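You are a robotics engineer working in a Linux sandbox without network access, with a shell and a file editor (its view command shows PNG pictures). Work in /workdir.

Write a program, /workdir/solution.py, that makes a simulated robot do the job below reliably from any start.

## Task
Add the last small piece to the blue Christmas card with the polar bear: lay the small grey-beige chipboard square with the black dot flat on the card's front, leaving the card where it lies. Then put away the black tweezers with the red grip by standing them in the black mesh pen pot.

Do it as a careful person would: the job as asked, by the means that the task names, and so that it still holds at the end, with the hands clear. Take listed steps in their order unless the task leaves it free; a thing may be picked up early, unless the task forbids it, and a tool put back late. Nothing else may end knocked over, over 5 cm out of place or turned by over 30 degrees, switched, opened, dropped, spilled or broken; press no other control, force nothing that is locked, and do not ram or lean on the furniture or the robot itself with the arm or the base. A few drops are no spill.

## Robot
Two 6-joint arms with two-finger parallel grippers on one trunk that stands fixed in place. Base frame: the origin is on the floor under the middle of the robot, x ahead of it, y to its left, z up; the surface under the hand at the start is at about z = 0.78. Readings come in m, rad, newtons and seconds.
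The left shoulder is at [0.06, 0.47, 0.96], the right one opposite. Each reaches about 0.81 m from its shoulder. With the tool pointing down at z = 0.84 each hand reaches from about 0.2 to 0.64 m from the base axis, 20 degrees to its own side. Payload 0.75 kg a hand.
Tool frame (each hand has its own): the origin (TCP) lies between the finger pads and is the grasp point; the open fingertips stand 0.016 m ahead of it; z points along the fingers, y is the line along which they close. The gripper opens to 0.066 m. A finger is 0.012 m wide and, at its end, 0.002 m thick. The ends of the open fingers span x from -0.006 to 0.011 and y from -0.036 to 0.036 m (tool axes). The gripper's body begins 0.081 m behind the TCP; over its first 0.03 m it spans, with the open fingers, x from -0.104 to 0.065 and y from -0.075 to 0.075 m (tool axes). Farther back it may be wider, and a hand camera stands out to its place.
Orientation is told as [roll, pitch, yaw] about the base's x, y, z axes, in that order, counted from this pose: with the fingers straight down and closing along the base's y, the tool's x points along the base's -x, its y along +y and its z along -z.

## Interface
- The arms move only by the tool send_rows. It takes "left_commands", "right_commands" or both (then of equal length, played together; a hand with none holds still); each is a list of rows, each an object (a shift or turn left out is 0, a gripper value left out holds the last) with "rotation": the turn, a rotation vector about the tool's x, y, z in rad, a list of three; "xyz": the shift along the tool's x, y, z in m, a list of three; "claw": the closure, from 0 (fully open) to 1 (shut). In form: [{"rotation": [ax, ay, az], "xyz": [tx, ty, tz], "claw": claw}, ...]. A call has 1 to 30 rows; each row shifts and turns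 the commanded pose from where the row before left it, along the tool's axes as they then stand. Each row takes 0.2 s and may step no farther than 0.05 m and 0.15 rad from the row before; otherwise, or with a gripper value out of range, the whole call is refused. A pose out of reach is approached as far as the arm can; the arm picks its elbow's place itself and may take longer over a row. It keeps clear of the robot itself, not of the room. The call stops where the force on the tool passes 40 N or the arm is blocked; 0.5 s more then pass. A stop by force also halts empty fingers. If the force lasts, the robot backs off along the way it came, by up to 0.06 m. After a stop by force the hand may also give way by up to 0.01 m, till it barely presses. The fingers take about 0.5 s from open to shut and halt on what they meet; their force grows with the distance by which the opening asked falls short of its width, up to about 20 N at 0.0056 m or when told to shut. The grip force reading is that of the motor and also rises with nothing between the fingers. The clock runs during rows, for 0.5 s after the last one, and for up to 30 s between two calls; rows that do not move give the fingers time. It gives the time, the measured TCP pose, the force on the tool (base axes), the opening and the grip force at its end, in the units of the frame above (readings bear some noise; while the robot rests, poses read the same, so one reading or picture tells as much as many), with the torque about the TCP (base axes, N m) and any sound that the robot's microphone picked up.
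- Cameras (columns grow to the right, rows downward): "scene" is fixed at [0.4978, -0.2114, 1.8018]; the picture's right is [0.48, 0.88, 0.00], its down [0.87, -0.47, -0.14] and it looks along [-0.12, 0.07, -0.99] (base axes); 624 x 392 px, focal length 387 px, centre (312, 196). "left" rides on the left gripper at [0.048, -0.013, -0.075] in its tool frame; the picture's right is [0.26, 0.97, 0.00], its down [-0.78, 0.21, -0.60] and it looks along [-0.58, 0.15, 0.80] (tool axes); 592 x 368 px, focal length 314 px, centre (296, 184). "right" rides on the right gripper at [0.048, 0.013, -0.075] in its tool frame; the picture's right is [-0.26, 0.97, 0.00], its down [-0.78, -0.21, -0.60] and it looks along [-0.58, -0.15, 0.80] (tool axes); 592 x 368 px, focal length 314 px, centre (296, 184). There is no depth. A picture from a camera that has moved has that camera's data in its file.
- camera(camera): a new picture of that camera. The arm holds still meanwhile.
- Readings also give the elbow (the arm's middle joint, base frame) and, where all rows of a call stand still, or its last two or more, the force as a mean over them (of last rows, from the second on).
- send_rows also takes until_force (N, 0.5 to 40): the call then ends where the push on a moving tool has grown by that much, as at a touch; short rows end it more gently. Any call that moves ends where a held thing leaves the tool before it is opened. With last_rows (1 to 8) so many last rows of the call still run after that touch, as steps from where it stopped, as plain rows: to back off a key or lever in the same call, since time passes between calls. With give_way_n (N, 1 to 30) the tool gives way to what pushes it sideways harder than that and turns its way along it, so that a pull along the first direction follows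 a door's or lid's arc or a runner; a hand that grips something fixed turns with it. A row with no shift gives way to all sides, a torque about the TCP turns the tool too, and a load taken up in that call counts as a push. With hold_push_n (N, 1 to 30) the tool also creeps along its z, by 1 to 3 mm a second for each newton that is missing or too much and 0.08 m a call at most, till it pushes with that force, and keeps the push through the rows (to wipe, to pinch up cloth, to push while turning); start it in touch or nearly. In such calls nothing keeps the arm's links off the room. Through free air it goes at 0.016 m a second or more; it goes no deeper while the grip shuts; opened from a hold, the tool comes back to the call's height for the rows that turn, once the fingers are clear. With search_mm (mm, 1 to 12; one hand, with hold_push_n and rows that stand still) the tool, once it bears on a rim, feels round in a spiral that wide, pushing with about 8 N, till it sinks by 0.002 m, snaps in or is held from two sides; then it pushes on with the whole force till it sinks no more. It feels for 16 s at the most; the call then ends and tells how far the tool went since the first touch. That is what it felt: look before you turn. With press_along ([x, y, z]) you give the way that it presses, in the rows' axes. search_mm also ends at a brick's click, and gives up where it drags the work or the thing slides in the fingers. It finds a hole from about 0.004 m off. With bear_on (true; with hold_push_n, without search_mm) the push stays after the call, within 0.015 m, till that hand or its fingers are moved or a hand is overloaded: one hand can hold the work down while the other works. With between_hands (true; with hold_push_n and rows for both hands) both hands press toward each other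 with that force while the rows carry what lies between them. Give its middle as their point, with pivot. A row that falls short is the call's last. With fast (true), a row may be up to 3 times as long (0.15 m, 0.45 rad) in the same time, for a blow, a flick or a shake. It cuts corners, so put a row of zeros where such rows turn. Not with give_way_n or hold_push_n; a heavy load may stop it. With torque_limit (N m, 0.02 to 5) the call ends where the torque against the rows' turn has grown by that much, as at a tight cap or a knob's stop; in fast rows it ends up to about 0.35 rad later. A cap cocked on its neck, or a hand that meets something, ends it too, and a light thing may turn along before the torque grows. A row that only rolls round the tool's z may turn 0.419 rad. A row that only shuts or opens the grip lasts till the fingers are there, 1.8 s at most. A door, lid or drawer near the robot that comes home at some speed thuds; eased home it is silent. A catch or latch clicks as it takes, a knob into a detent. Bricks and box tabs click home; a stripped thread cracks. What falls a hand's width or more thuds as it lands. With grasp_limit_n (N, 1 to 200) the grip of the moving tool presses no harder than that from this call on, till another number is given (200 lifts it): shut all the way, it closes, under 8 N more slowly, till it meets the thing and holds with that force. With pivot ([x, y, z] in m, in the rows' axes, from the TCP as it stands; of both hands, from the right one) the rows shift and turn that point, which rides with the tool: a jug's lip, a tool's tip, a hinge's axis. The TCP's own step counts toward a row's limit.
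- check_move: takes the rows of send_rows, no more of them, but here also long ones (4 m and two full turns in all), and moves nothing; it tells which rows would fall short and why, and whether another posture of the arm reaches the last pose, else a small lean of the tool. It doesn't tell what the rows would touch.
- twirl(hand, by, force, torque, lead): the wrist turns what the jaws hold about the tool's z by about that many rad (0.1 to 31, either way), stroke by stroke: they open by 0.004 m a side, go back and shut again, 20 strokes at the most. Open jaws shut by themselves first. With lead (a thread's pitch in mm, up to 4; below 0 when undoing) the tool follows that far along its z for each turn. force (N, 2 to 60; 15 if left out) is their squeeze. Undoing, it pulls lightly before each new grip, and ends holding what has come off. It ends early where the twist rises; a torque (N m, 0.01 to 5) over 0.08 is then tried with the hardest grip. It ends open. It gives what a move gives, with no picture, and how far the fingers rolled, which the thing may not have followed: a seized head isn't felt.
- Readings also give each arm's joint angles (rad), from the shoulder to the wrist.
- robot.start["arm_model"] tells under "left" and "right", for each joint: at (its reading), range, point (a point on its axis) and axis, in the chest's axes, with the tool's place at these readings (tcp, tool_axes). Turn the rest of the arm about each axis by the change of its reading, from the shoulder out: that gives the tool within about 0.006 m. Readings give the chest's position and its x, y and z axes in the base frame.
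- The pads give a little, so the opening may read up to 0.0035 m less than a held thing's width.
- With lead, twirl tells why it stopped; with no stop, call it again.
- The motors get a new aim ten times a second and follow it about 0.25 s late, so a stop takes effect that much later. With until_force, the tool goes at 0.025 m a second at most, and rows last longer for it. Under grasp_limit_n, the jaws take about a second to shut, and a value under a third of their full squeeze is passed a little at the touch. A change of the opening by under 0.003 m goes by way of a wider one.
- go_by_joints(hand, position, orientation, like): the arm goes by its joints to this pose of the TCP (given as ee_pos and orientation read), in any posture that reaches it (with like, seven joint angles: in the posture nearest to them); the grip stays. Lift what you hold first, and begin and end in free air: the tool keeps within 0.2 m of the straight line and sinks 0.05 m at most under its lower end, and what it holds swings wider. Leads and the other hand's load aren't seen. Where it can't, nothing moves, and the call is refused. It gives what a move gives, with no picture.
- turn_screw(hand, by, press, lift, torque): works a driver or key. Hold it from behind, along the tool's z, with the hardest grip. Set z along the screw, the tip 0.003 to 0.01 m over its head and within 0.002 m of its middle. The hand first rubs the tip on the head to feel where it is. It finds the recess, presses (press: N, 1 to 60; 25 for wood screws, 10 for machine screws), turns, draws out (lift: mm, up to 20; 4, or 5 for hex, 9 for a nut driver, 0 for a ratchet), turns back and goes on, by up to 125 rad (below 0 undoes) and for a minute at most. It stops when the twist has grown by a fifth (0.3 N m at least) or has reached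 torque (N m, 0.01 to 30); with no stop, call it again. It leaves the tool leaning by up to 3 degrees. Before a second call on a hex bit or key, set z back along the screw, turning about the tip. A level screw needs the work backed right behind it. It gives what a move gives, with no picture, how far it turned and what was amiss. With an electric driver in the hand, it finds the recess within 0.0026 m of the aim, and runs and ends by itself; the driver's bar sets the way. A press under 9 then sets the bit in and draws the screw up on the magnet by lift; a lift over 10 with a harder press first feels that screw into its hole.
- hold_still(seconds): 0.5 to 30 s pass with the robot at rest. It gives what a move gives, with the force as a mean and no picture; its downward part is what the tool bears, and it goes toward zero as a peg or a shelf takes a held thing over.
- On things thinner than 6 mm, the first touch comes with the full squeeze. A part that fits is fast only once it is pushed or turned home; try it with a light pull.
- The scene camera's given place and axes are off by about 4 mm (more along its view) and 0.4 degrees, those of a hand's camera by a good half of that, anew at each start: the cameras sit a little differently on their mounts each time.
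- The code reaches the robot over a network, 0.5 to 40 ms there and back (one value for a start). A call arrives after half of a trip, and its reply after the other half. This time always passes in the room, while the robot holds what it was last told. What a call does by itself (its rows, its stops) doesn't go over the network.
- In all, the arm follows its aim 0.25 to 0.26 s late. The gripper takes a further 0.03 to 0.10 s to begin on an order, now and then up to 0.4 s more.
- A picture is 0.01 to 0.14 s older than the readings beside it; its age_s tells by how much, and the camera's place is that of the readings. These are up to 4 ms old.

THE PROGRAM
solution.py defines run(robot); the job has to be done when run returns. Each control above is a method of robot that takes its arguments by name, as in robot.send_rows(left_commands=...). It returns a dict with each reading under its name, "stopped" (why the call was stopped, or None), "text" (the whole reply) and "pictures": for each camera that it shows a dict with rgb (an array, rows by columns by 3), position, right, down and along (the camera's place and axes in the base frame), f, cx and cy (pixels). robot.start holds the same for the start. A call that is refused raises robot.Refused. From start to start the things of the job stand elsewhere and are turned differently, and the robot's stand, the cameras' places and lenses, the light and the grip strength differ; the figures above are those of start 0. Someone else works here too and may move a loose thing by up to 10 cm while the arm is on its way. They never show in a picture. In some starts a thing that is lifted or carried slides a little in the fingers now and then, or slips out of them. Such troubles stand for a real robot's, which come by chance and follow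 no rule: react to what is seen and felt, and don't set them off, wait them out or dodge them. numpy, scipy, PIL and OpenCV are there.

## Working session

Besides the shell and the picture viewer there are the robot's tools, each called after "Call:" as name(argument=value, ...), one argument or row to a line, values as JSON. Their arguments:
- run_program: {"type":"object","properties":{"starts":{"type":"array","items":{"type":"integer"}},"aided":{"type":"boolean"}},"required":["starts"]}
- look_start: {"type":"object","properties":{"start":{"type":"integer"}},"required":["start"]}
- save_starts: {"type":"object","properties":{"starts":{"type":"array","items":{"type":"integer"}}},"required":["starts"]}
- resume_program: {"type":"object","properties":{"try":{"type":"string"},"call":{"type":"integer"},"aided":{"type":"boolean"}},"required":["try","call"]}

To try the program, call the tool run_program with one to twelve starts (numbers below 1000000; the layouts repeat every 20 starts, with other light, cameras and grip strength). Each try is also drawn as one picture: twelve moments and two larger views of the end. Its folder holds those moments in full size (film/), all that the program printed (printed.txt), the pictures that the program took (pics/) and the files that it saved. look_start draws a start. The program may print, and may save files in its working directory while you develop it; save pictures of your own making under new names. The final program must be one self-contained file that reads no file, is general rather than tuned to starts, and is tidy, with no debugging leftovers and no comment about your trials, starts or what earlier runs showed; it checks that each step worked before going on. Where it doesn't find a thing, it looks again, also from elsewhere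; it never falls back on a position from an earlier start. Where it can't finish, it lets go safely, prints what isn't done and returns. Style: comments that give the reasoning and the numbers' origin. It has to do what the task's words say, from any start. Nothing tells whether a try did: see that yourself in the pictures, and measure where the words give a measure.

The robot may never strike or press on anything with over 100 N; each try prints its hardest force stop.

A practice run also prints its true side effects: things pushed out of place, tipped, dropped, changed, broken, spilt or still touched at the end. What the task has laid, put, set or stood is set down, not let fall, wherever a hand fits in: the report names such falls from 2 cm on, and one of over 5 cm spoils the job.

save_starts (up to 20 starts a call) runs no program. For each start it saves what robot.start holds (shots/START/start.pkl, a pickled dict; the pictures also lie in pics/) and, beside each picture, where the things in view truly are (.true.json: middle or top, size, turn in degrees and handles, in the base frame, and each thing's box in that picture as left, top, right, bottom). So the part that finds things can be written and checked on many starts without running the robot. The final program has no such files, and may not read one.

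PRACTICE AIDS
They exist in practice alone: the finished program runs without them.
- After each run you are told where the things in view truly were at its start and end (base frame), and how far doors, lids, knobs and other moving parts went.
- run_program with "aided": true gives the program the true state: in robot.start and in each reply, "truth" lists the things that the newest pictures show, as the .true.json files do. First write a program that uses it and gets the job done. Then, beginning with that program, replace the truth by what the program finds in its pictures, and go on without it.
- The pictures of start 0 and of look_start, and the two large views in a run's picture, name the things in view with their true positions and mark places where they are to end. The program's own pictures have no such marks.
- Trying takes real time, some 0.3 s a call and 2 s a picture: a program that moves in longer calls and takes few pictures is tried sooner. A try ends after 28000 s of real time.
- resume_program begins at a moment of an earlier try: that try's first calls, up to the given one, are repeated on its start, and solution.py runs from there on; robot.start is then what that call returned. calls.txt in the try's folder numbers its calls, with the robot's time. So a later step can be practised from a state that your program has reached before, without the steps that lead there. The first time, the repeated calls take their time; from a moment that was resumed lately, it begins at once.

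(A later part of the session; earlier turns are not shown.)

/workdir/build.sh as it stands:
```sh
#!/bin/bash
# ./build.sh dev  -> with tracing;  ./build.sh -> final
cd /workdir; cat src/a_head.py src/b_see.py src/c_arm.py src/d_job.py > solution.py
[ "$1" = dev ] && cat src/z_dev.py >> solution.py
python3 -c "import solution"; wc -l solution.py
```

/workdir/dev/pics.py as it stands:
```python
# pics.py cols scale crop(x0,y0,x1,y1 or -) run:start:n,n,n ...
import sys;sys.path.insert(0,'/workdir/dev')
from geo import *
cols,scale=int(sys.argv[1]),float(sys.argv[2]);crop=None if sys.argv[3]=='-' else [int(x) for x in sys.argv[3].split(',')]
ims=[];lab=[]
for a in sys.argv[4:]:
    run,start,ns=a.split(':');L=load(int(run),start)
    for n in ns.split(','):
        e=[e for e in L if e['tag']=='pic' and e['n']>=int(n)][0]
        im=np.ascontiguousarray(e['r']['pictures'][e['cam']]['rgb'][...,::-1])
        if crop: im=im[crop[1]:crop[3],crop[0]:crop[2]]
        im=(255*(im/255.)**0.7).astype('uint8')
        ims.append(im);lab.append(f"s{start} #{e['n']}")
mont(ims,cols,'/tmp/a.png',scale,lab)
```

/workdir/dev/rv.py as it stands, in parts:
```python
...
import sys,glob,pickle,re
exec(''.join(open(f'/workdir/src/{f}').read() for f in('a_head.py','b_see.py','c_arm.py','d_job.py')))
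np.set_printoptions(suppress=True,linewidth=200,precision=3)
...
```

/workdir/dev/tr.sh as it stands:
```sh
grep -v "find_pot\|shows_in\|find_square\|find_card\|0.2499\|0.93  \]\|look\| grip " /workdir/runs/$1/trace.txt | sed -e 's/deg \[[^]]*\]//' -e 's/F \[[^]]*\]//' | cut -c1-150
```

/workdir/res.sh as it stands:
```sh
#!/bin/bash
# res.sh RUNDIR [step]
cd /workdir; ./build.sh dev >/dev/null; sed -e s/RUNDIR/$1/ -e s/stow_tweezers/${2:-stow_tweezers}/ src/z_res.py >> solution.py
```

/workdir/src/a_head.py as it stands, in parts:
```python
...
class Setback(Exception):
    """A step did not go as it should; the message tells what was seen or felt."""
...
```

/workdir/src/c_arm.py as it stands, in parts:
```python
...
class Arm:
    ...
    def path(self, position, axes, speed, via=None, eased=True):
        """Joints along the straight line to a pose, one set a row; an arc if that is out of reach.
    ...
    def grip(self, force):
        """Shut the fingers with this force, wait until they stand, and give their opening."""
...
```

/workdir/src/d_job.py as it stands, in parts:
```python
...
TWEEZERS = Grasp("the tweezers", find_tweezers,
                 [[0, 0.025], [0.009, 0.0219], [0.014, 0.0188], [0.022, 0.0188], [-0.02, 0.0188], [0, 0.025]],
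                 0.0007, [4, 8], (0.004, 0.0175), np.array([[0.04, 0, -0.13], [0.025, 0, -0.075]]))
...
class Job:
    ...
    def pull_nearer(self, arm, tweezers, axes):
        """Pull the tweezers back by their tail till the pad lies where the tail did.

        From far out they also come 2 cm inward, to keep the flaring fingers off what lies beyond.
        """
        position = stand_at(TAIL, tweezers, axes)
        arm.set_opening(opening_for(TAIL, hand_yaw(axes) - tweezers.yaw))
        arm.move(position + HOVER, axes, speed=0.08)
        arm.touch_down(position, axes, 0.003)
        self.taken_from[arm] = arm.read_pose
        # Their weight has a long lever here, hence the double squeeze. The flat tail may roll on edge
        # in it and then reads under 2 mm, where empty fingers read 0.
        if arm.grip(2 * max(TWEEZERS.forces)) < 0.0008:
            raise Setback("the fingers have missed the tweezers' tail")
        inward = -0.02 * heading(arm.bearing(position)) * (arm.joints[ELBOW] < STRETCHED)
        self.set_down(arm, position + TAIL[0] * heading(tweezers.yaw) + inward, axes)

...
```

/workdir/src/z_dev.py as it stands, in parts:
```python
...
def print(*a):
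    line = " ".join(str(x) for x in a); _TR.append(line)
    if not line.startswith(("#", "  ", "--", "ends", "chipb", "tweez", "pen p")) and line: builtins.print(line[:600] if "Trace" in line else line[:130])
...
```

```bash
cd /workdir && sh dev/tr.sh 074_start170 | head -40; python3 dev/pics.py 3 1 - 074:170:75,77,81,85,87,110 2>&1 | tail -2
```

```text
chipboar[0.391, 0.079, 0.785] y128.0 t0 tweezers[0.706, -0.049, 0.79] y-94.0 t0 pen pot[0.428, -0.351, 0.829] y-8.0 t0
    find_tweezers [705. -51. 786.] y82.0
    find_tweezers [705. -51. 786.] y82.0
#3(1) t98.8 r move to [ 0.6409 -0.1568  0.8758] err [ 0.3 -0.5 -0.4]   w28.1/0.0  
    find_tweezers [683.7 -68.9 786. ] y86.0
#5(1) t100.2 r move to [ 0.644  -0.1325  0.8461] err [-1.1  0.1 -0.7]   w28.1/0.1  
    find_tweezers [682.  -69.7 786. ] y88.0
#6(0) t100.2 r level twist [ 2.7 -0.2 -2.3] rise 7.5 w28.1/0.1  
    find_tweezers [701.5 -42.8 786. ] y84.0
Setback: no hand can get at the tweezers
#9(1) t110.8 r set_opening  w65.9/0.1  
    find_tweezers [705.  -50.8 786. ] y82.0
    find_tweezers [705.  -50.8 786. ] y82.0
#11(1) t120.6 r move to [ 0.609 -0.199  0.93 ] err [ 0.5 -1.9 -0.3]   w65.9/0.1  
#12(1) t122.3 r move to [ 0.641  -0.1566  0.8758] err [-0.8 -1.5 -1.8]   w65.9/0.1  
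    find_tweezers [683.6 -68.6 786. ] y88.0
#14(1) t123.9 r move to [ 0.6439 -0.1322  0.8461] err [-0.4 -1.1 -1. ]   w65.9/0.0  
    find_tweezers [682.  -70.1 786. ] y88.0
#15(0) t123.9 r level twist [ 2.6 -0.3 -2.7] rise 7.8 w65.9/0.0  
    find_tweezers [702.3 -43.9 786. ] y82.0
Setback: no hand can get at the tweezers
    find_tweezers [705.  -50.7 786. ] y82.0
    find_tweezers [705.  -50.7 786. ] y82.0
#20(1) t146.2 r move to [ 0.6409 -0.1565  0.8758] err [-0.1  0.1  0.4]   w65.9/0.0  
    find_tweezers [683.9 -69.2 786. ] y88.0
#22(1) t147.7 r move to [ 0.6442 -0.1328  0.8461] err [-0.6 -1.3 -0.7]   w65.9/0.1  
    find_tweezers [682.4 -70.1 786. ] y88.0
#23(0) t147.7 r level twist [ 2.8 -0.4 -2.1] rise 6.4 w65.9/0.1  
    find_tweezers [700.4 -45.  786. ] y82.0
#24(1) t150.3 r set_opening  w31.1/0.0  
#26(2) t157.6 r move to [ 0.6868 -0.0894  0.8219] err [-0.5  0.6  1.4]   w31.1/0.1  
#29(3) t164.8 r touch_down to [ 0.6868 -0.0894  0.8089] err [-1.7  2.4 -2.2]   w31.1/0.1  
#30(1) t166.7 r set_opening  w0.0/8.8  tweezers[0.706, -0.048, 0.792] y-96.0 t6
#31(1) t167.6 r set_opening  w0.0/8.6  
Setback: the fingers have missed the tweezers' tail
#32(1) t168.6 r set_opening  w0.0/8.7  
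#33(1) t169.7 r set_opening  w20.0/0.0  tweezers[0.706, -0.05, 0.791] y-89.0 t2
#34(1) t171.8 r move to [ 0.6835 -0.0855  0.8087] err [-2.8  1.   0.3]   w20.0/0.1  tweezers[0.706, -0.049, 0.79] y-89.0 t0
#35(1) t172.9 r set_opening  w31.8/0.2  
#38(3) t180.7 r move to [ 0.6802 -0.0852  0.8319] err [-1.7  1.4 -2.5]   w31.8/0.1  
      ~~~~~~~~~~~~~~~~~~~~~~~~~~~~~~~~~~~~~~~~~~~~~~~~~~~~^^^
IndexError: list index out of range
```

```bash
cd /workdir && cat src/c_arm.py
```

```text
# ---------------------------------------------------------------- the arm

JOINTS = [0, 1, 3, 4, 5, 6]     # the readings have a seventh entry that does not move
SHOULDER, ELBOW, WRIST = 1, 2, 4
STRETCHED = 0.95                # the elbow's angle under which friction can stop a move, see in_turns


class Kinematics:
    """One arm: a waist, a shoulder and an elbow, then a wrist whose three axes meet in a point."""

    def __init__(self, start, side):
        model = start["arm_model"][side]
        chest, chest_axes = np.array(start["chest position"]), np.array(start["chest axes"])
        self.points = np.array(model["point"])[JOINTS] @ chest_axes + chest
        self.axes = np.array(model["axis"])[JOINTS] @ chest_axes
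        self.tcp = model["tcp"] @ chest_axes + chest
        self.tool = Rotation.from_matrix((model["tool_axes"] @ chest_axes).T).as_matrix()
        # From here on the model is told for all joints at zero.
        self.tcp, self.tool, self.points, self.axes = self.chain(-np.array(model["at"])[JOINTS])
        self.limits = np.array(model["range"])[JOINTS] + [0.03, -0.03]
        # A nearly straight elbow makes friction read as a large force, a nearly straight wrist
        # spins its two rolls, and a fully bent one brings the gripper up to the forearm.
        self.limits[ELBOW, 0] = 0.52
        self.limits[WRIST] = 0.15, 2.03

    def chain(self, joints):
        """The TCP, the tool's axes, and a point on each joint's axis with that axis."""
        turn, shift, points, axes = np.eye(3), np.zeros(3), [], []
        for point, axis, step in zip(self.points, self.axes, rotation(self.axes * joints[:, None])):
            points.append(turn @ point + shift)
            axes.append(turn @ axis)
            turn, shift = turn @ step, shift + turn @ (point - step @ point)
        return turn @ self.tcp + shift, turn @ self.tool, np.array(points), np.array(axes)

    def forward(self, joints):
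        return self.chain(joints)[:2]

    def inverse(self, position, axes):
        """The joints for a pose, elbow up and wrist bent down; stretched if it is too far."""
        shoulder, elbow, wrist = self.points[[1, 2, 4]]
        aim = position + axes @ self.tool.T @ (wrist - self.tcp) - shoulder
        upper, fore = (complex(link[0], link[2]) for link in (elbow - shoulder, wrist - elbow))
        span = complex(np.hypot(*aim[:2]), aim[2])
        cosine = (abs(span) ** 2 - abs(upper) ** 2 - abs(fore) ** 2) / (2 * abs(upper * fore))
        bend = np.angle(fore / upper) + np.arccos(np.clip(cosine, -1, 1))
        dip = np.angle((upper + fore * np.exp(-1j * bend)) / span)
        return self.with_wrist([np.arctan2(aim[1], aim[0]) * np.sign(self.axes[0, 2]), dip, bend], axes)

    def with_wrist(self, joints, axes):
        """The first three of these joints, and the wrist's three that give the tool these axes."""
        joints = np.r_[joints[:3], 0, 0, 0]
        basis = np.column_stack([self.axes[3], self.axes[4], np.cross(self.axes[3], self.axes[4])])
        rest = self.tool @ self.forward(joints)[1].T @ axes @ self.tool.T
        joints[3:] = Rotation.from_matrix(basis.T @ rest @ basis).as_euler("XYX")
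        joints[5] *= np.sign(self.axes[3] @ self.axes[5])
        return joints

    def allows(self, joints):
        return bool(np.all((joints > self.limits[:, 0]) & (joints < self.limits[:, 1])))

    def in_turns(self, path):
        """The path, with shoulder and elbow taking turns where the arm is stretched.

        When they turn against each other their friction reads as up to 24 N over the sine of the
        arm's bend, which nears the 40 N of a force stop from an elbow angle of 0.95 down. The joint
        that raises the hand goes first. A repeated row is a pause that lets the two slacken.
        """
        stretched = np.flatnonzero(path[:, ELBOW] < STRETCHED)
        if len(stretched) == 0:
            return path
        first, last = max(stretched[0] - 1, 0), stretched[-1] + 1
        part = path[first:last + 1]
        done = np.r_[0, np.cumsum(np.linalg.norm(np.diff(part, axis=0), axis=1) + 1e-9)]
        change = part[-1] - part[0]
        legs = part[0] + change * done[:, None] / done[-1]
        axes = [self.forward(joints)[1] for joints in part]
        if change[SHOULDER] * change[ELBOW] < 0:
            lowering = np.arange(6) == (SHOULDER if change[SHOULDER] > 0 else ELBOW)
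            legs = np.vstack([np.where(lowering, part[0], legs), np.where(lowering, legs, legs[-1])])
            axes += axes[-1:] * len(part)
        legs = np.array(list(map(self.with_wrist, legs, axes)))
        legs[:, WRIST] = np.clip(legs[:, WRIST], *self.limits[WRIST])
        return np.vstack([path[:first + 1], legs, path[last + 1:]])

    def lag(self, joints):
        """How far each joint's command is from the joint: by sag, and either way by friction.

        The figures are fitted to the readings; both grow with the lever that the weight has.
        """
        tcp, _, points, axes = self.chain(joints)
        outward = np.cross(axes[1], UP)
        arm, forearm = (points[4] - points[1]) @ outward - 0.45, (tcp - points[2]) @ outward - 0.3
        sag = [0, -0.017 - 0.05 * arm, -0.006 - 0.056 * forearm, -0.001, -0.001, 0]
        friction = [0.0026, 0.02 + 0.03 * arm, 0.008, 0.0036, 0.005, 0.0033]
        return np.array(sag), np.array(friction)


def on_finger(points, side, opening):
    """Points of a finger in tool axes; side is the sign of that finger's y."""
    return (np.asarray(points) + [0, opening / 2, 0]) * [1, side, 1]


def camera_mount(view, opening):
    """Where the hand's camera truly sits, from the fingertips' outline in a view in tool axes."""
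    corners = np.array([TIP_NEAR + 0.018 * EDGE_NEAR, TIP_NEAR, TIP_FAR, TIP_FAR + 0.015 * EDGE_FAR])
    shares = np.linspace(0.15, 0.85, 10)[:, None]
    edge = np.vstack([a + (b - a) * shares for a, b in zip(corners, corners[1:])])
    points = np.vstack([on_finger(edge, side, opening) for side in (-1, 1)])
    along = np.gradient(view.project(points).reshape(2, 3, -1, 2), axis=2)
    normals = (along[..., ::-1] * [1, -1] * np.reshape([1, -1], (2, 1, 1, 1))).reshape(-1, 2)
    normals /= np.linalg.norm(normals, axis=1, keepdims=True)

    def outline(shift):
        pixels = view.project(points - shift)
        return pixels, pixels + normals

    light = np.exp(view.tones[..., LIGHT])
    shifts = np.mgrid[-8:9, -8:9, -8:9].reshape(3, -1).T * 0.001
    pixels = outline(shifts[:, None])[0]
    score = capped(np.log(sample(light, pixels + 3 * normals) / sample(light, pixels - 3 * normals)), 0.7)
    shift, share = fit_outline(light, outline, shifts[score.sum(1).argmax()], np.full(3, 0.003))
    return view.position + shift, share


class Arm:
    """One arm with its camera. Poses in and out are true ones, as far as they are known."""

    def __init__(self, robot, side):
        self.robot, self.side, self.reply = robot, side, robot.start
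        self.model = Kinematics(robot.start, side)
        self.shoulder = self.model.points[1]
        self.twist, self.rise = np.eye(3), 0.0      # from the read pose to the true one
        # At rest the shoulder and the elbow hang this much under their command.
        self.command = self.joints + [0, -0.009, -0.006, 0, 0, 0]
        self.adrift = False                         # whether a stop has left the command unknown
        self.learnt_lag = np.zeros((2, 6))          # beyond the model's, turning back and forth
        self.spare_reach = 0.004                    # left over in plans; more once one has fallen short
        picture = robot.start["pictures"][side]
        self.wood = wood_tone(picture)
        position, axes = self.read_pose
        self.given_mount = View(picture, self.wood).moved(position, axes.T, -position)
        self.mount, self.mount_quality = camera_mount(self.given_mount, self.opening)

    @property
    def read_pose(self):
        turn = Rotation.from_euler("xyz", self.reply[self.side + "_orientation"]).as_matrix()
        return np.array(self.reply[self.side + "_ee_pos"]), turn @ hand_axes(0.0)

    @property
    def pose(self):
        position, axes = self.read_pose
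        return position + UP * self.rise, self.twist @ axes

    @property
    def joints(self):
        return self.model.inverse(*self.read_pose)

    @property
    def wrist(self):
        return self.model.chain(self.joints)[2][WRIST] + UP * self.rise

    @property
    def opening(self):
        return self.reply[self.side + "_width"]

    def joints_for(self, position, axes):
        return self.model.inverse(position - UP * self.rise, self.twist.T @ axes)

    def reaches(self, position, axes):
        return self.model.allows(self.joints_for(position, axes))

    def bearing(self, place):
        return direction(place - self.shoulder)

    # ---- moving

    def send(self, commands, claw=None, **options):
        """Play joint commands as rows, one each."""
        for first in range(0, len(commands), 30):
            rows = []
            for command in commands[first:first + 30]:
                (p0, r0), (p1, r1) = self.model.forward(self.command), self.model.forward(command)
                rows.append({"xyz": (r0.T @ (p1 - p0)).tolist(),
                             "rotation": rotation_vector(r0.T @ r1).tolist(),
                             **({} if claw is None else {"claw": claw})})
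                self.command = command
            self.reply = self.robot.send_rows(**{self.side + "_commands": rows}, **options)
            if self.reply["stopped"] or (claw is None and "out of reach" in self.reply["text"]):
                self.command, self.adrift = self.joints, True
                raise Setback(self.reply["stopped"] or f"the {self.side} arm fell short")

    def path(self, position, axes, speed, via=None, eased=True):
        """Joints along the straight line to a pose, one set a row; an arc if that is out of reach.

        With via, the hand first takes on its new axes on the way to that point.
        """
        lead = [self.joints] if via is None else self.path(via, axes, speed, eased=False)
        start, goal = lead[-1], self.joints_for(position, axes)
        if not self.model.allows(goal):
            self.spare_reach += 0.01 * (goal[ELBOW] <= self.model.limits[ELBOW, 0])
            raise Setback(f"the {self.side} hand cannot reach {np.round(position, 3)}")
        begin, end = self.model.forward(start)[0], self.model.forward(goal)[0]
        # A row takes 0.2 s; the joints may turn 3 rad for each metre of that speed.
        length = max(np.linalg.norm(end - begin), np.linalg.norm(goal - start) / 3)
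        count = int(length / (0.2 * speed)) + 1
        # The last row's way is spread over three, so that the arm does not swing on.
        shares = (np.r_[1:count, [count - 0.45, count - 0.15] * eased, count] / count)[:, None]
        arc = start + (goal - start) * shares
        line = np.array([self.model.inverse(point, self.model.forward(joints)[1])
                         for point, joints in zip(begin + (end - begin) * shares, arc)])
        path = np.vstack([start, line if self.model.allows(line) else arc])
        return np.vstack([lead, self.model.in_turns(path)[1:]])

    def follow(self, path):
        """Lead each joint by its lag, the way that it turns. Gives the ways that they last turned."""
        ways, last_ways, commands = np.zeros(6), np.zeros(6), [self.command]
        anchor = path[0]
        for before, joints in zip(path, path[1:]):
            if not (joints - before)[[SHOULDER, ELBOW]].any():
                ways[[SHOULDER, ELBOW]] = 0
            # Less than a step of the encoders (1.5 mrad) is not worth crossing the friction for.
            turning = np.abs(joints - anchor) > 0.001
            ways = np.where(turning, np.sign(joints - anchor), ways)
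            anchor, last_ways = np.where(turning, joints, anchor), np.where(turning, ways, last_ways)
            sag, friction = self.model.lag(joints)
            learnt = self.learnt_lag.mean(0) + ways * np.diff(self.learnt_lag, axis=0)[0] / 2
            command = joints + sag + ways * friction + learnt
            (p0, r0), (p1, r1) = self.model.forward(commands[-1]), self.model.forward(command)
            size = max(np.linalg.norm(p1 - p0) / 0.047, np.linalg.norm(rotation_vector(r0.T @ r1)) / 0.14)
            commands += list(np.linspace(commands[-1], command, int(size) + 2)[1:])
        self.send(commands[1:])
        return last_ways

    def move(self, position, axes, speed=0.18, within=0.004, via=None):
        """Go through free air to a pose, and correct until the readings are this close to it."""
        nearest = np.inf
        for _ in range(4):
            path, via = self.path(position, axes, speed, via), None
            ways = self.follow(path)
            short = path[-1] - self.joints
            if self.adrift:
                # The arm sags after a stop; where the next move ends tells what the command is.
                self.command, self.adrift = self.command - short, False
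            else:
                self.learnt_lag += 0.6 * np.clip(short, -0.008, 0.008) * [ways < 0, ways > 0]
                self.learnt_lag = np.clip(self.learnt_lag, -0.025, 0.025)
            nearest = min(nearest, np.linalg.norm(self.pose[0] - position))
            if nearest < within:
                return
        if nearest > within + 0.006:
            raise Setback(f"the {self.side} hand is held up on its way")

    def shift(self, offset, **options):
        position, axes = self.pose
        self.move(position + offset, axes, **options)

    def touch_down(self, position, axes, press):
        """Lower onto a surface expected at this pose, until the hand stays `press` above its aim.

        The force readings are mostly friction, but the soft arm is a spring of under 1 N a mm.
        Gives how far above the expected height the hand has stopped.
        """
        for depth in np.arange(press + 0.001, press + 0.012, 0.002):
            self.follow(self.path(position - UP * depth, axes, 0.02))
            above = self.pose[0][2] - position[2]
            if above + depth > press:
                # Left like this, the joints would creep on and pin the fingers to the table.
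                neutral = self.joints + self.model.lag(self.joints)[0] + self.learnt_lag.mean(0)
                self.send(np.linspace(self.command, neutral, 4)[1:3])
                return self.pose[0][2] - position[2]
        raise Setback("no surface was felt where it was seen")

    def lift_off(self, height):
        """Raise the fingertips by a millimetre or so. Only the wrist moves that finely."""
        goal = self.pose[0][2] + height
        tcp, _, points, axes = self.model.chain(self.joints)
        levers = np.cross(axes, tcp - points)[:, 2] * (np.arange(6) > ELBOW)
        for _ in range(8):
            if self.pose[0][2] >= goal:
                break
            self.send([self.command + 0.0007 * levers / (levers @ levers)])

    def set_opening(self, opening, **options):
        self.send([self.command] * 2, float(np.clip(1 - opening / FULL_OPENING, 0, 1)), **options)

    def grip(self, force):
        """Shut the fingers with this force, wait until they stand, and give their opening."""
        for _ in range(5):
            before = self.opening
            self.set_opening(0.0, grasp_limit_n=force)
            if abs(before - self.opening) < 0.0004:
                break
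        return self.opening

    # ---- looking

    def look(self):
        """A view from the hand with the fingers blanked out; view.hand is the hand's pose then."""
        view = View(self.robot.camera(camera=self.side)["pictures"][self.side], self.wood)
        axes = view.axes @ self.given_mount.axes.T
        position = view.position - axes @ self.given_mount.position
        if self.mount_quality < 0.95 and self.opening > 0.06:
            again = camera_mount(view.moved(position, axes.T, -position), self.opening)
            if again[1] > self.mount_quality:
                self.mount, self.mount_quality = again
        view.position = position + axes @ self.mount
        blade = [TIP_NEAR, TIP_FAR, TIP_NEAR + 0.065 * EDGE_NEAR, TIP_FAR + 0.085 * EDGE_FAR,
                 [-0.02, 0.07, -0.05]]
        root = [[0.016, 0.024, -0.029], [0.016, 0.09, -0.029], [-0.02, 0.07, -0.05]]
        for part, side in product((blade, root), (-1, 1)):
            view.hide(position + on_finger(part, side, self.opening) @ axes.T)
        view = view.moved(position, self.twist, UP * self.rise)
        view.hand = position + UP * self.rise, self.twist @ axes
        return view

    def level(self, first, second, places):
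        """Correct the hand's pose from two views and a thing's place in each; gives the second anew."""
        position, axes = second.hand
        turn, rise = level_error((first, second), (first.hand[0], position), places)
        if np.linalg.norm(rotation_vector(turn @ self.twist)) > 12 * DEG or abs(self.rise + rise) > 0.02:
            raise Setback("the pictures give no likely tilt and height of the hand")
        self.twist, self.rise = turn @ self.twist, self.rise + rise
        view = second.moved(position, turn, UP * rise)
        view.hand = position + UP * rise, turn @ axes
        return view

    def forget_level(self):
        """The correction holds only near the posture in which it was found."""
        self.twist, self.rise = np.eye(3), 0.0
```

```bash
cd /workdir && cat dev/pics.py; cd runs/074_start170; ls pics | tr '\n' ' '; ls film; sed -n 70,82p calls.txt
```

```text
# pics.py cols scale crop(x0,y0,x1,y1 or -) run:start:n,n,n ...
import sys;sys.path.insert(0,'/workdir/dev')
from geo import *
cols,scale=int(sys.argv[1]),float(sys.argv[2]);crop=None if sys.argv[3]=='-' else [int(x) for x in sys.argv[3].split(',')]
ims=[];lab=[]
for a in sys.argv[4:]:
    run,start,ns=a.split(':');L=load(int(run),start)
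    for n in ns.split(','):
        e=[e for e in L if e['tag']=='pic' and e['n']>=int(n)][0]
        im=np.ascontiguousarray(e['r']['pictures'][e['cam']]['rgb'][...,::-1])
        if crop: im=im[crop[1]:crop[3],crop[0]:crop[2]]
        im=(255*(im/255.)**0.7).astype('uint8')
        ims.append(im);lab.append(f"s{start} #{e['n']}")
mont(ims,cols,'/tmp/a.png',scale,lab)
059_scene.json 059_scene.png 063_right.json 063_right.png 065_right.json 065_right.png 071_scene.json 071_scene.png 075_right.json 075_right.png 077_right.json 077_right.png 081_scene.json 081_scene.png 085_right.json 085_right.png 087_right.json 087_right.png 110_scene.json 110_scene.png 114_right.json 114_right.png 116_right.json 116_right.png 120_scene.json 120_scene.png 124_right.json 124_right.png 126_right.json 126_right.png 129_scene.json 129_scene.png 132_right.json 132_right.png 135_right.json 135_right.png 138_scene.json 138_scene.png 141_right.json 141_right.png 143_right.json 143_right.png 147_scene.json 147_scene.png 150_right.json 150_right.png 153_right.json 153_right.png 156_scene.json 156_scene.png 159_right.json 159_right.png 161_right.json 161_right.png 165_scene.json 165_scene.png 168_right.json 168_right.png 170_right.json 170_right.png 174_scene.json 174_scene.png 00_0s.png
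01_29s.png
02_59s.png
03_77s.png
04_105s.png
05_128s.png
06_167s.png
07_203s.png
08_238s.png
09_279s.png
10_326s.png
11_356s.png
70 156.9 s send_rows
71 157.6 s send_rows
72 161.3 s send_rows
73 163.9 s send_rows
74 164.8 s send_rows
75 166.7 s send_rows
76 167.6 s send_rows
77 168.6 s send_rows
78 169.7 s send_rows
79 171.8 s send_rows
80 172.9 s send_rows
81 176.6 s send_rows
82 179.4 s send_rows
```

```bash
cd /workdir && python3 - <<'E'
import cv2,numpy as np
d='runs/074_start170/'
a=cv2.imread(d+'film/06_167s.png');b=cv2.imread(d+'pics/087_right.png')
print(a.shape)
h=700
a=cv2.resize(a,(int(a.shape[1]*h/a.shape[0]),h));b=cv2.resize(b,(int(b.shape[1]*h/b.shape[0]),h))
cv2.imwrite('/tmp/a.png',np.hstack([a,b]))
E
```

```text
(400, 640, 3)
```

View /tmp/a.png

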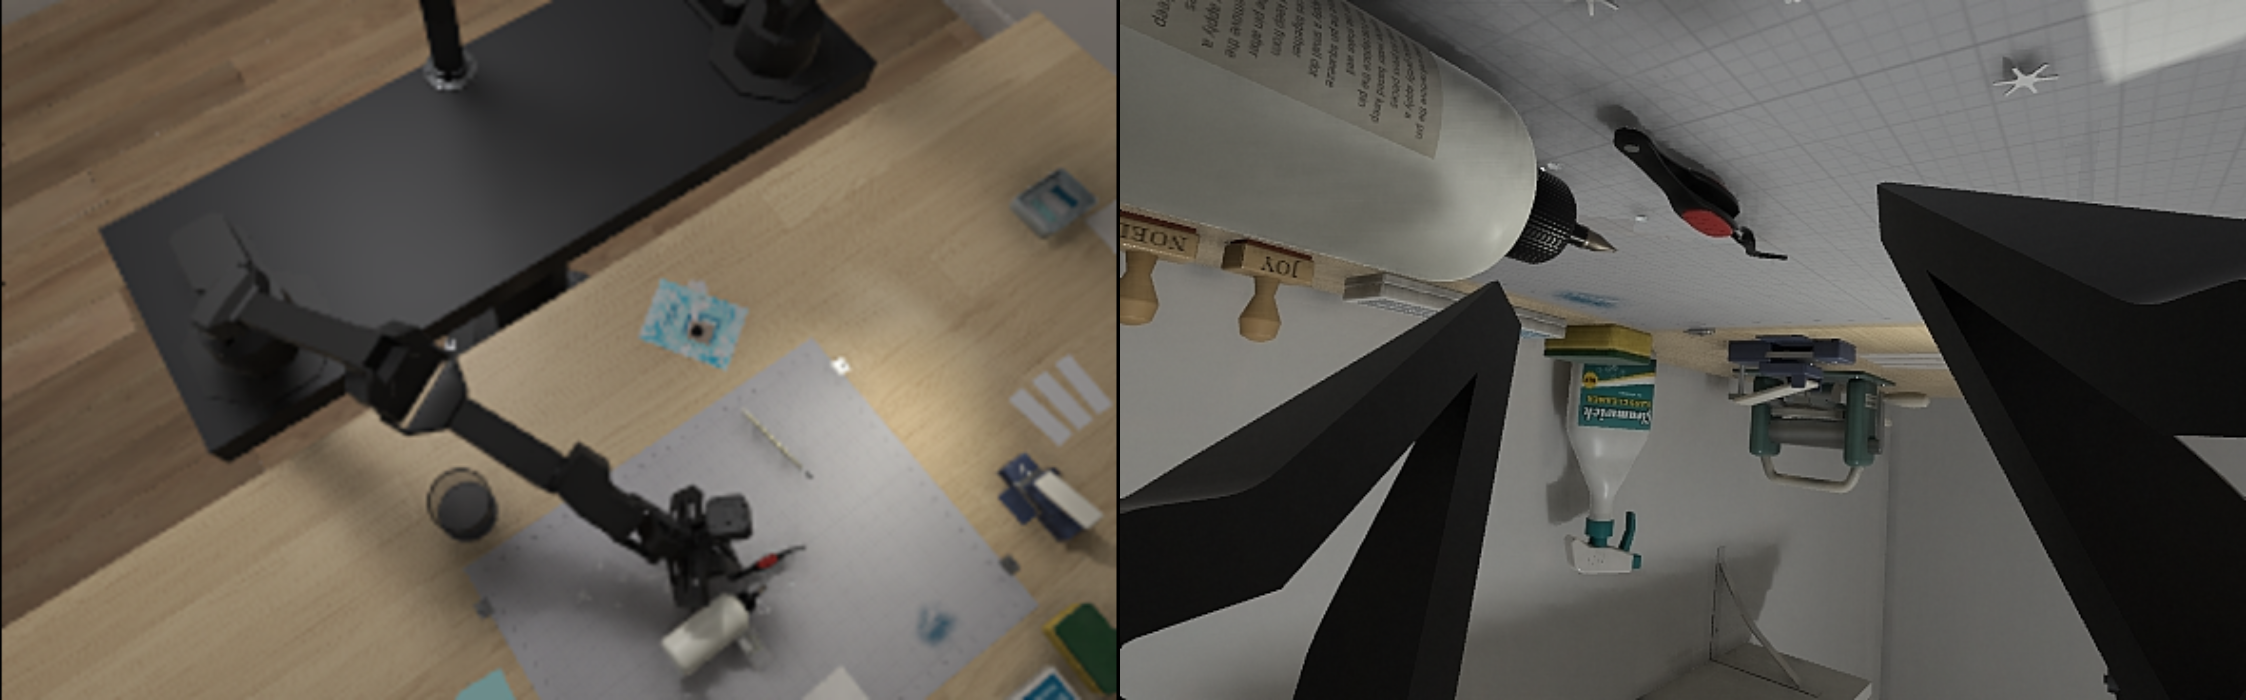

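```bash
cd /workdir && python3 - <<'E'
import sys
sys.path.insert(0,'/workdir/dev'); from sub import sub
sub('d_job.py',[("""        # Their weight has a long lever here, hence the double squeeze. The flat tail may roll on edge
        # in it and then reads under 2 mm, where empty fingers read 0.
        if arm.grip(2 * max(TWEEZERS.forces)) < 0.0008:
            raise Setback("the fingers have missed the tweezers' tail")
""","""        # Their weight has a long lever here, hence the double squeeze. The tail is thinner than the
        # pads give, so the opening cannot tell whether it is held: the next look at the table does.
        arm.grip(2 * max(TWEEZERS.forces))
""")])
E
./res.sh 046_start170
```

```text
(no output)
```

Call:
resume_program(
  try="046_start170",
  call=45,
  aided=true,
)

```text
start 170: the program ran to its end; ended at 372 s after 103 calls; force stops 0; side effects: none; picture: runs/075_start170/film.png
truly, at the start (base frame, m): chipboard square middle [0.378, 0.258, 0.781], turned 107.0 degrees; tweezers middle [0.688, -0.139, 0.791], turned -99.0 degrees; pen pot middle [0.428, -0.351, 0.829], turned -8.0 degrees; ribbon bow middle [0.331, 0.124, 0.783], turned to -4.5 degrees (shut -9.0, open 60.0); ribbon bow middle [0.357, 0.107, 0.786], turned to -0.0 degrees (shut -4.0, open 60.0); card front middle [0.373, 0.081, 0.782], turned to -0.0 degrees (shut 0.0, open 172.0); feathery paper snowflake middle [0.637, -0.132, 0.786], turned -72.0 degrees; pick cap middle [0.641, -0.18, 0.791], turned 69.0 degrees; pointed paper snowflake middle [0.608, -0.28, 0.786], turned -82.0 degrees; wax pick middle [0.587, 0.063, 0.79], turned 99.0 degrees; pointed paper snowflake middle [0.661, -0.178, 0.786], turned -70.0 degrees
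truly, at the end (base frame, m): chipboard square middle [0.391, 0.079, 0.785], turned 128.0 degrees; tweezers middle [0.706, -0.049, 0.79], turned -89.0 degrees; pen pot middle [0.428, -0.351, 0.829], turned -8.0 degrees; card offcut middle [0.525, 0.644, 0.784], turned -95.0 degrees; card offcut middle [0.525, 0.668, 0.784], turned -91.0 degrees
truly, parts that move: ribbon bow turns from -9 (shut) to 60 (open) degrees: -4.5 at the start, -4.5 to -4.5 on the way, -4.5 at the end; ribbon bow turns from -4 (shut) to 60 (open) degrees: -0 at the start, -0.1 to -0 on the way, -0.1 at the end; card front turns from 0 (shut) to 172 (open) degrees: -0 at the start, -0 to -0 on the way, -0 at the end; tweezer grip turns from 0 (shut) to 4 (open) degrees: -0 at the start, -0 to -0 on the way, -0 at the end; sequin box lid turns from 0 (shut) to 150 (open) degrees: -0 at the start, -0 to -0 on the way, -0 at the end; ribbon bow turns from -4 (shut) to 60 (open) degrees: -0.1 at the start, -0.1 to -0.1 on the way, -0.1 at the end; ribbon bow turns from -9 (shut) to 60 (open) degrees: -4.5 at the start, -4.5 to -4.5 on the way, -4.5 at the end
Setback: the tweezers had to be pulled nearer first
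Setback: no hand can get at the tweezers
Setback: no hand can get at the tweezers
Setback: no hand can get at the tweezers
Setback: no hand can get at the tweezers
Setback: no hand can get at the tweezers
Setback: no hand can get at the tweezers
Setback: no hand can get at the tweezers
Setback: no hand can get at the tweezers
Setback: no hand can get at the tweezers
```

```bash
cd /workdir && sh dev/tr.sh 075_start170 | head -34; cat src/a_head.py; grep -n "ENDS\|^PAD\|TWEEZ" src/b_see.py
```

```text
chipboar[0.391, 0.079, 0.785] y128.0 t0 tweezers[0.706, -0.049, 0.79] y-94.0 t0 pen pot[0.428, -0.351, 0.829] y-8.0 t0
    find_tweezers [705.  -51.1 786. ] y82.0
    find_tweezers [705.  -51.1 786. ] y82.0
#3(1) t100.7 r move to [ 0.6409 -0.1569  0.8758] err [ 0.5 -0.4 -0.2]   w28.1/0.0  
    find_tweezers [683.7 -68.7 786. ] y86.0
#5(1) t102.2 r move to [ 0.644  -0.1323  0.8461] err [-0.4  0.4 -0.3]   w28.1/0.1  
    find_tweezers [682.2 -69.2 786. ] y86.0
#6(0) t102.2 r level twist [ 2.6 -0.3 -2.1] rise 7.4 w28.1/0.1  
    find_tweezers [701.1 -43.  786. ] y82.0
#7(1) t105.2 r set_opening  w31.8/0.0  
#9(2) t113.4 r move to [ 0.6874 -0.0868  0.8222] err [-0.5  1.   1.6]   w31.8/0.1  
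#12(3) t119.6 r touch_down to [ 0.6874 -0.0868  0.8092] err [ 0.   1.4 -1.5]   w31.8/0.0  
#13(1) t121.7 r set_opening  w0.0/0.1  tweezers[0.706, -0.049, 0.79] y-89.0 t0
#14(1) t122.6 r set_opening  w0.0/0.2  
#16(2) t132.3 r move to [ 0.6644 -0.1388  0.8162] err [-0.8  2.2 -0.5]   w0.0/0.0  
#20(4) t137.8 r touch_down to [ 0.6644 -0.1388  0.8092] err [ 0.5  2.  -3.6]   w0.0/0.1  
#21(1) t138.9 r move to [ 0.6649 -0.1368  0.8066] err [-0.4  0.3  1.2]   w0.0/0.0  
#22(1) t140.1 r set_opening  w8.1/0.0  
#23(1) t141.8 r move to [ 0.6649 -0.135   0.8247] err [-0.4  0.8 -0.7]   w8.1/0.1  
Setback: the tweezers had to be pulled nearer first
#24(1) t142.9 r set_opening  w20.0/0.1  
#25(1) t144.2 r move to [ 0.6644 -0.1347  0.827 ] err [ 0.4 -0.4  0.9]   w20.0/0.1  
#26(1) t145.3 r set_opening  w32.2/0.0  
#27(1) t148.3 r move to [ 0.6652 -0.1338  0.8545] err [-0.3  0.1  0.1]   w32.2/0.1  
#30(1) t157.7 r set_opening  w65.9/0.1  
    find_tweezers [705.2 -50.6 786. ] y86.0
    find_tweezers [705.2 -50.6 786. ] y86.0
#33(1) t171.5 r move to [ 0.6411 -0.1564  0.8758] err [-0.5 -0.8 -0.6]   w65.9/0.0  
    find_tweezers [683.6 -69.6 786. ] y92.0
#35(1) t173.0 r move to [ 0.6439 -0.1332  0.8461] err [ 1.5  0.6 -0.3]   w65.9/0.1  
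    find_tweezers [683.  -70.1 786. ] y92.0
#36(0) t173.0 r level twist [ 2.8 -0.3 -3. ] rise 7.5 w65.9/0.1  
    find_tweezers [703.9 -43.2 786. ] y86.0
Setback: no hand can get at the tweezers
"""Lay the chipboard square on the Christmas card, then stand the tweezers in the pen pot.

The fixed camera tells roughly where things are. The arm's readings are degrees off, so
before a grasp the hand finds its true tilt and height from two pictures of the table's
texture, and from then on it steers by its own camera. Each thing is looked at again just
before it is touched, and each step is checked and, if need be, done again.

Lengths are in metres and angles in radians, in the base frame unless told otherwise.
"""
import copy
from collections import namedtuple
from contextlib import suppress
from itertools import product

import cv2
import numpy as np
from scipy.ndimage import gaussian_filter, gaussian_filter1d
from scipy.optimize import least_squares
from scipy.spatial.transform import Rotation

DEG = np.pi / 180
UP = np.array([0.0, 0.0, 1.0])

# The room. The table's height is given; the cutting mat on it is 6 mm thick.
TABLE_Z = 0.780
MAT_Z = 0.786
SAFE_Z = 0.93       # with the TCP this high, the fingers pass 3 cm over the pot, the tallest thing
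# Middle and half size of the part of the table that the arms can get to.
WORK_MIDDLE = (0.54, -0.05)
WORK_HALF = (0.32, 0.58)
SAME_PLACE = 0.025  # by this much two cameras may differ about the place of a thing that has not moved

# The things' shapes, measured in rectified close-up pictures.
SQUARE_HALF = np.array([0.0165, 0.018])
SQUARE_TOP = 0.001
DOT_PLACE = np.array([0.0, 0.0045, 0.0])    # from the square's middle
DOT_RADIUS = 0.009
CARD_HALF = np.array([0.0695, 0.0535])      # the card's x runs from its fold to the greeting
CARD_THICKNESS = 0.003
CARD_TOP = 0.005                            # its raised middle panel
STAMP_X = -0.0125                           # the dark blue frame round the bear
STAMP_HALF = np.array([0.0235, 0.0195])
# The ribbon bow reaches to (-3, -9) mm on the card; here the square lies flat beside it.
LAY_PLACE = np.array([-0.014, 0.011, 0.0])
# On the tweezers, with x along them, from the surface under the spot to grip. That spot is
# on the red pad at their middle, where they are too broad to roll over between the fingers.
PAD = np.array([0.002, 0.0, 0.0125])
PAD_ON_EDGE = np.array([0.002, 0.0055, 0.008])      # after a fall there may be one to either side
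PAD_AREA = np.pi * 0.0145 * 0.007
ENDS = np.array([[-0.057, 0.0, 0.005], [0.063, 0.0, 0.005]])
POT_RADIUS = 0.039                          # middle of the rim's wire
POT_HEIGHT = 0.098
POT_FLOOR = 0.003

# The hand, in tool axes, with y counted outward from a finger's inner face: the two corners
# of a fingertip and the edges that run back from them, triangulated with the hand's camera.
TIP_NEAR = np.array([0.0092, 0.0, 0.016])
TIP_FAR = np.array([-0.0012, 0.0, 0.016])
EDGE_NEAR = np.array([0.178, 0.507, -1.0])
EDGE_FAR = np.array([-0.359, 0.098, -1.0])
FULL_OPENING = 0.066

# A thing's middle at the height of the surface that it lies on, its turn about z, and how it lies.
Thing = namedtuple("Thing", "place yaw on_edge", defaults=[False])


class Setback(Exception):
    """A step did not go as it should; the message tells what was seen or felt."""


# ---------------------------------------------------------------- geometry

def rotation(vector):
    return Rotation.from_rotvec(vector).as_matrix()


def rotation_vector(matrix):
    return Rotation.from_matrix(matrix).as_rotvec()


def heading(angle):
    """Level unit vectors at these angles from the x axis."""
    return np.stack([np.cos(angle), np.sin(angle), np.zeros_like(angle)], -1)


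def direction(vector):
    return np.arctan2(vector[1], vector[0])


def circle(count):
    return heading(np.linspace(0, 2 * np.pi, count, endpoint=False))


def wrapped(angle, period=2 * np.pi):
    return (angle + period / 2) % period - period / 2


def level_distance(a, b):
    return np.linalg.norm((np.asarray(a) - b)[..., :2], axis=-1)


def on_thing(thing, points):
    """Points given in a thing's own axes, in the base frame."""
    return thing.place + np.asarray(points) @ rotation(UP * thing.yaw).T


def rectangle(half, count):
    """Points along a rectangle's sides, clear of its corners, and their outward normals."""
    normals = np.repeat(circle(4), count, axis=0)
    along = np.tile(np.linspace(-0.8, 0.8, count), 4)[:, None] * np.cross(UP, normals)
    return (normals + along) * [*half, 0], normals


def hand_axes(yaw, pitch=0.0, roll=0.0):
    """Tool axes with the fingers down, then swung toward yaw by pitch and to its left by roll."""
    return Rotation.from_euler("ZXY", [yaw, roll, -pitch]).as_matrix() @ np.diag([-1.0, 1.0, -1.0])


def hand_yaw(axes):
    return np.arctan2(-axes[0, 1], axes[1, 1])
```

```bash
cd /workdir && ./build.sh dev
```

```text
1511 solution.py
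```

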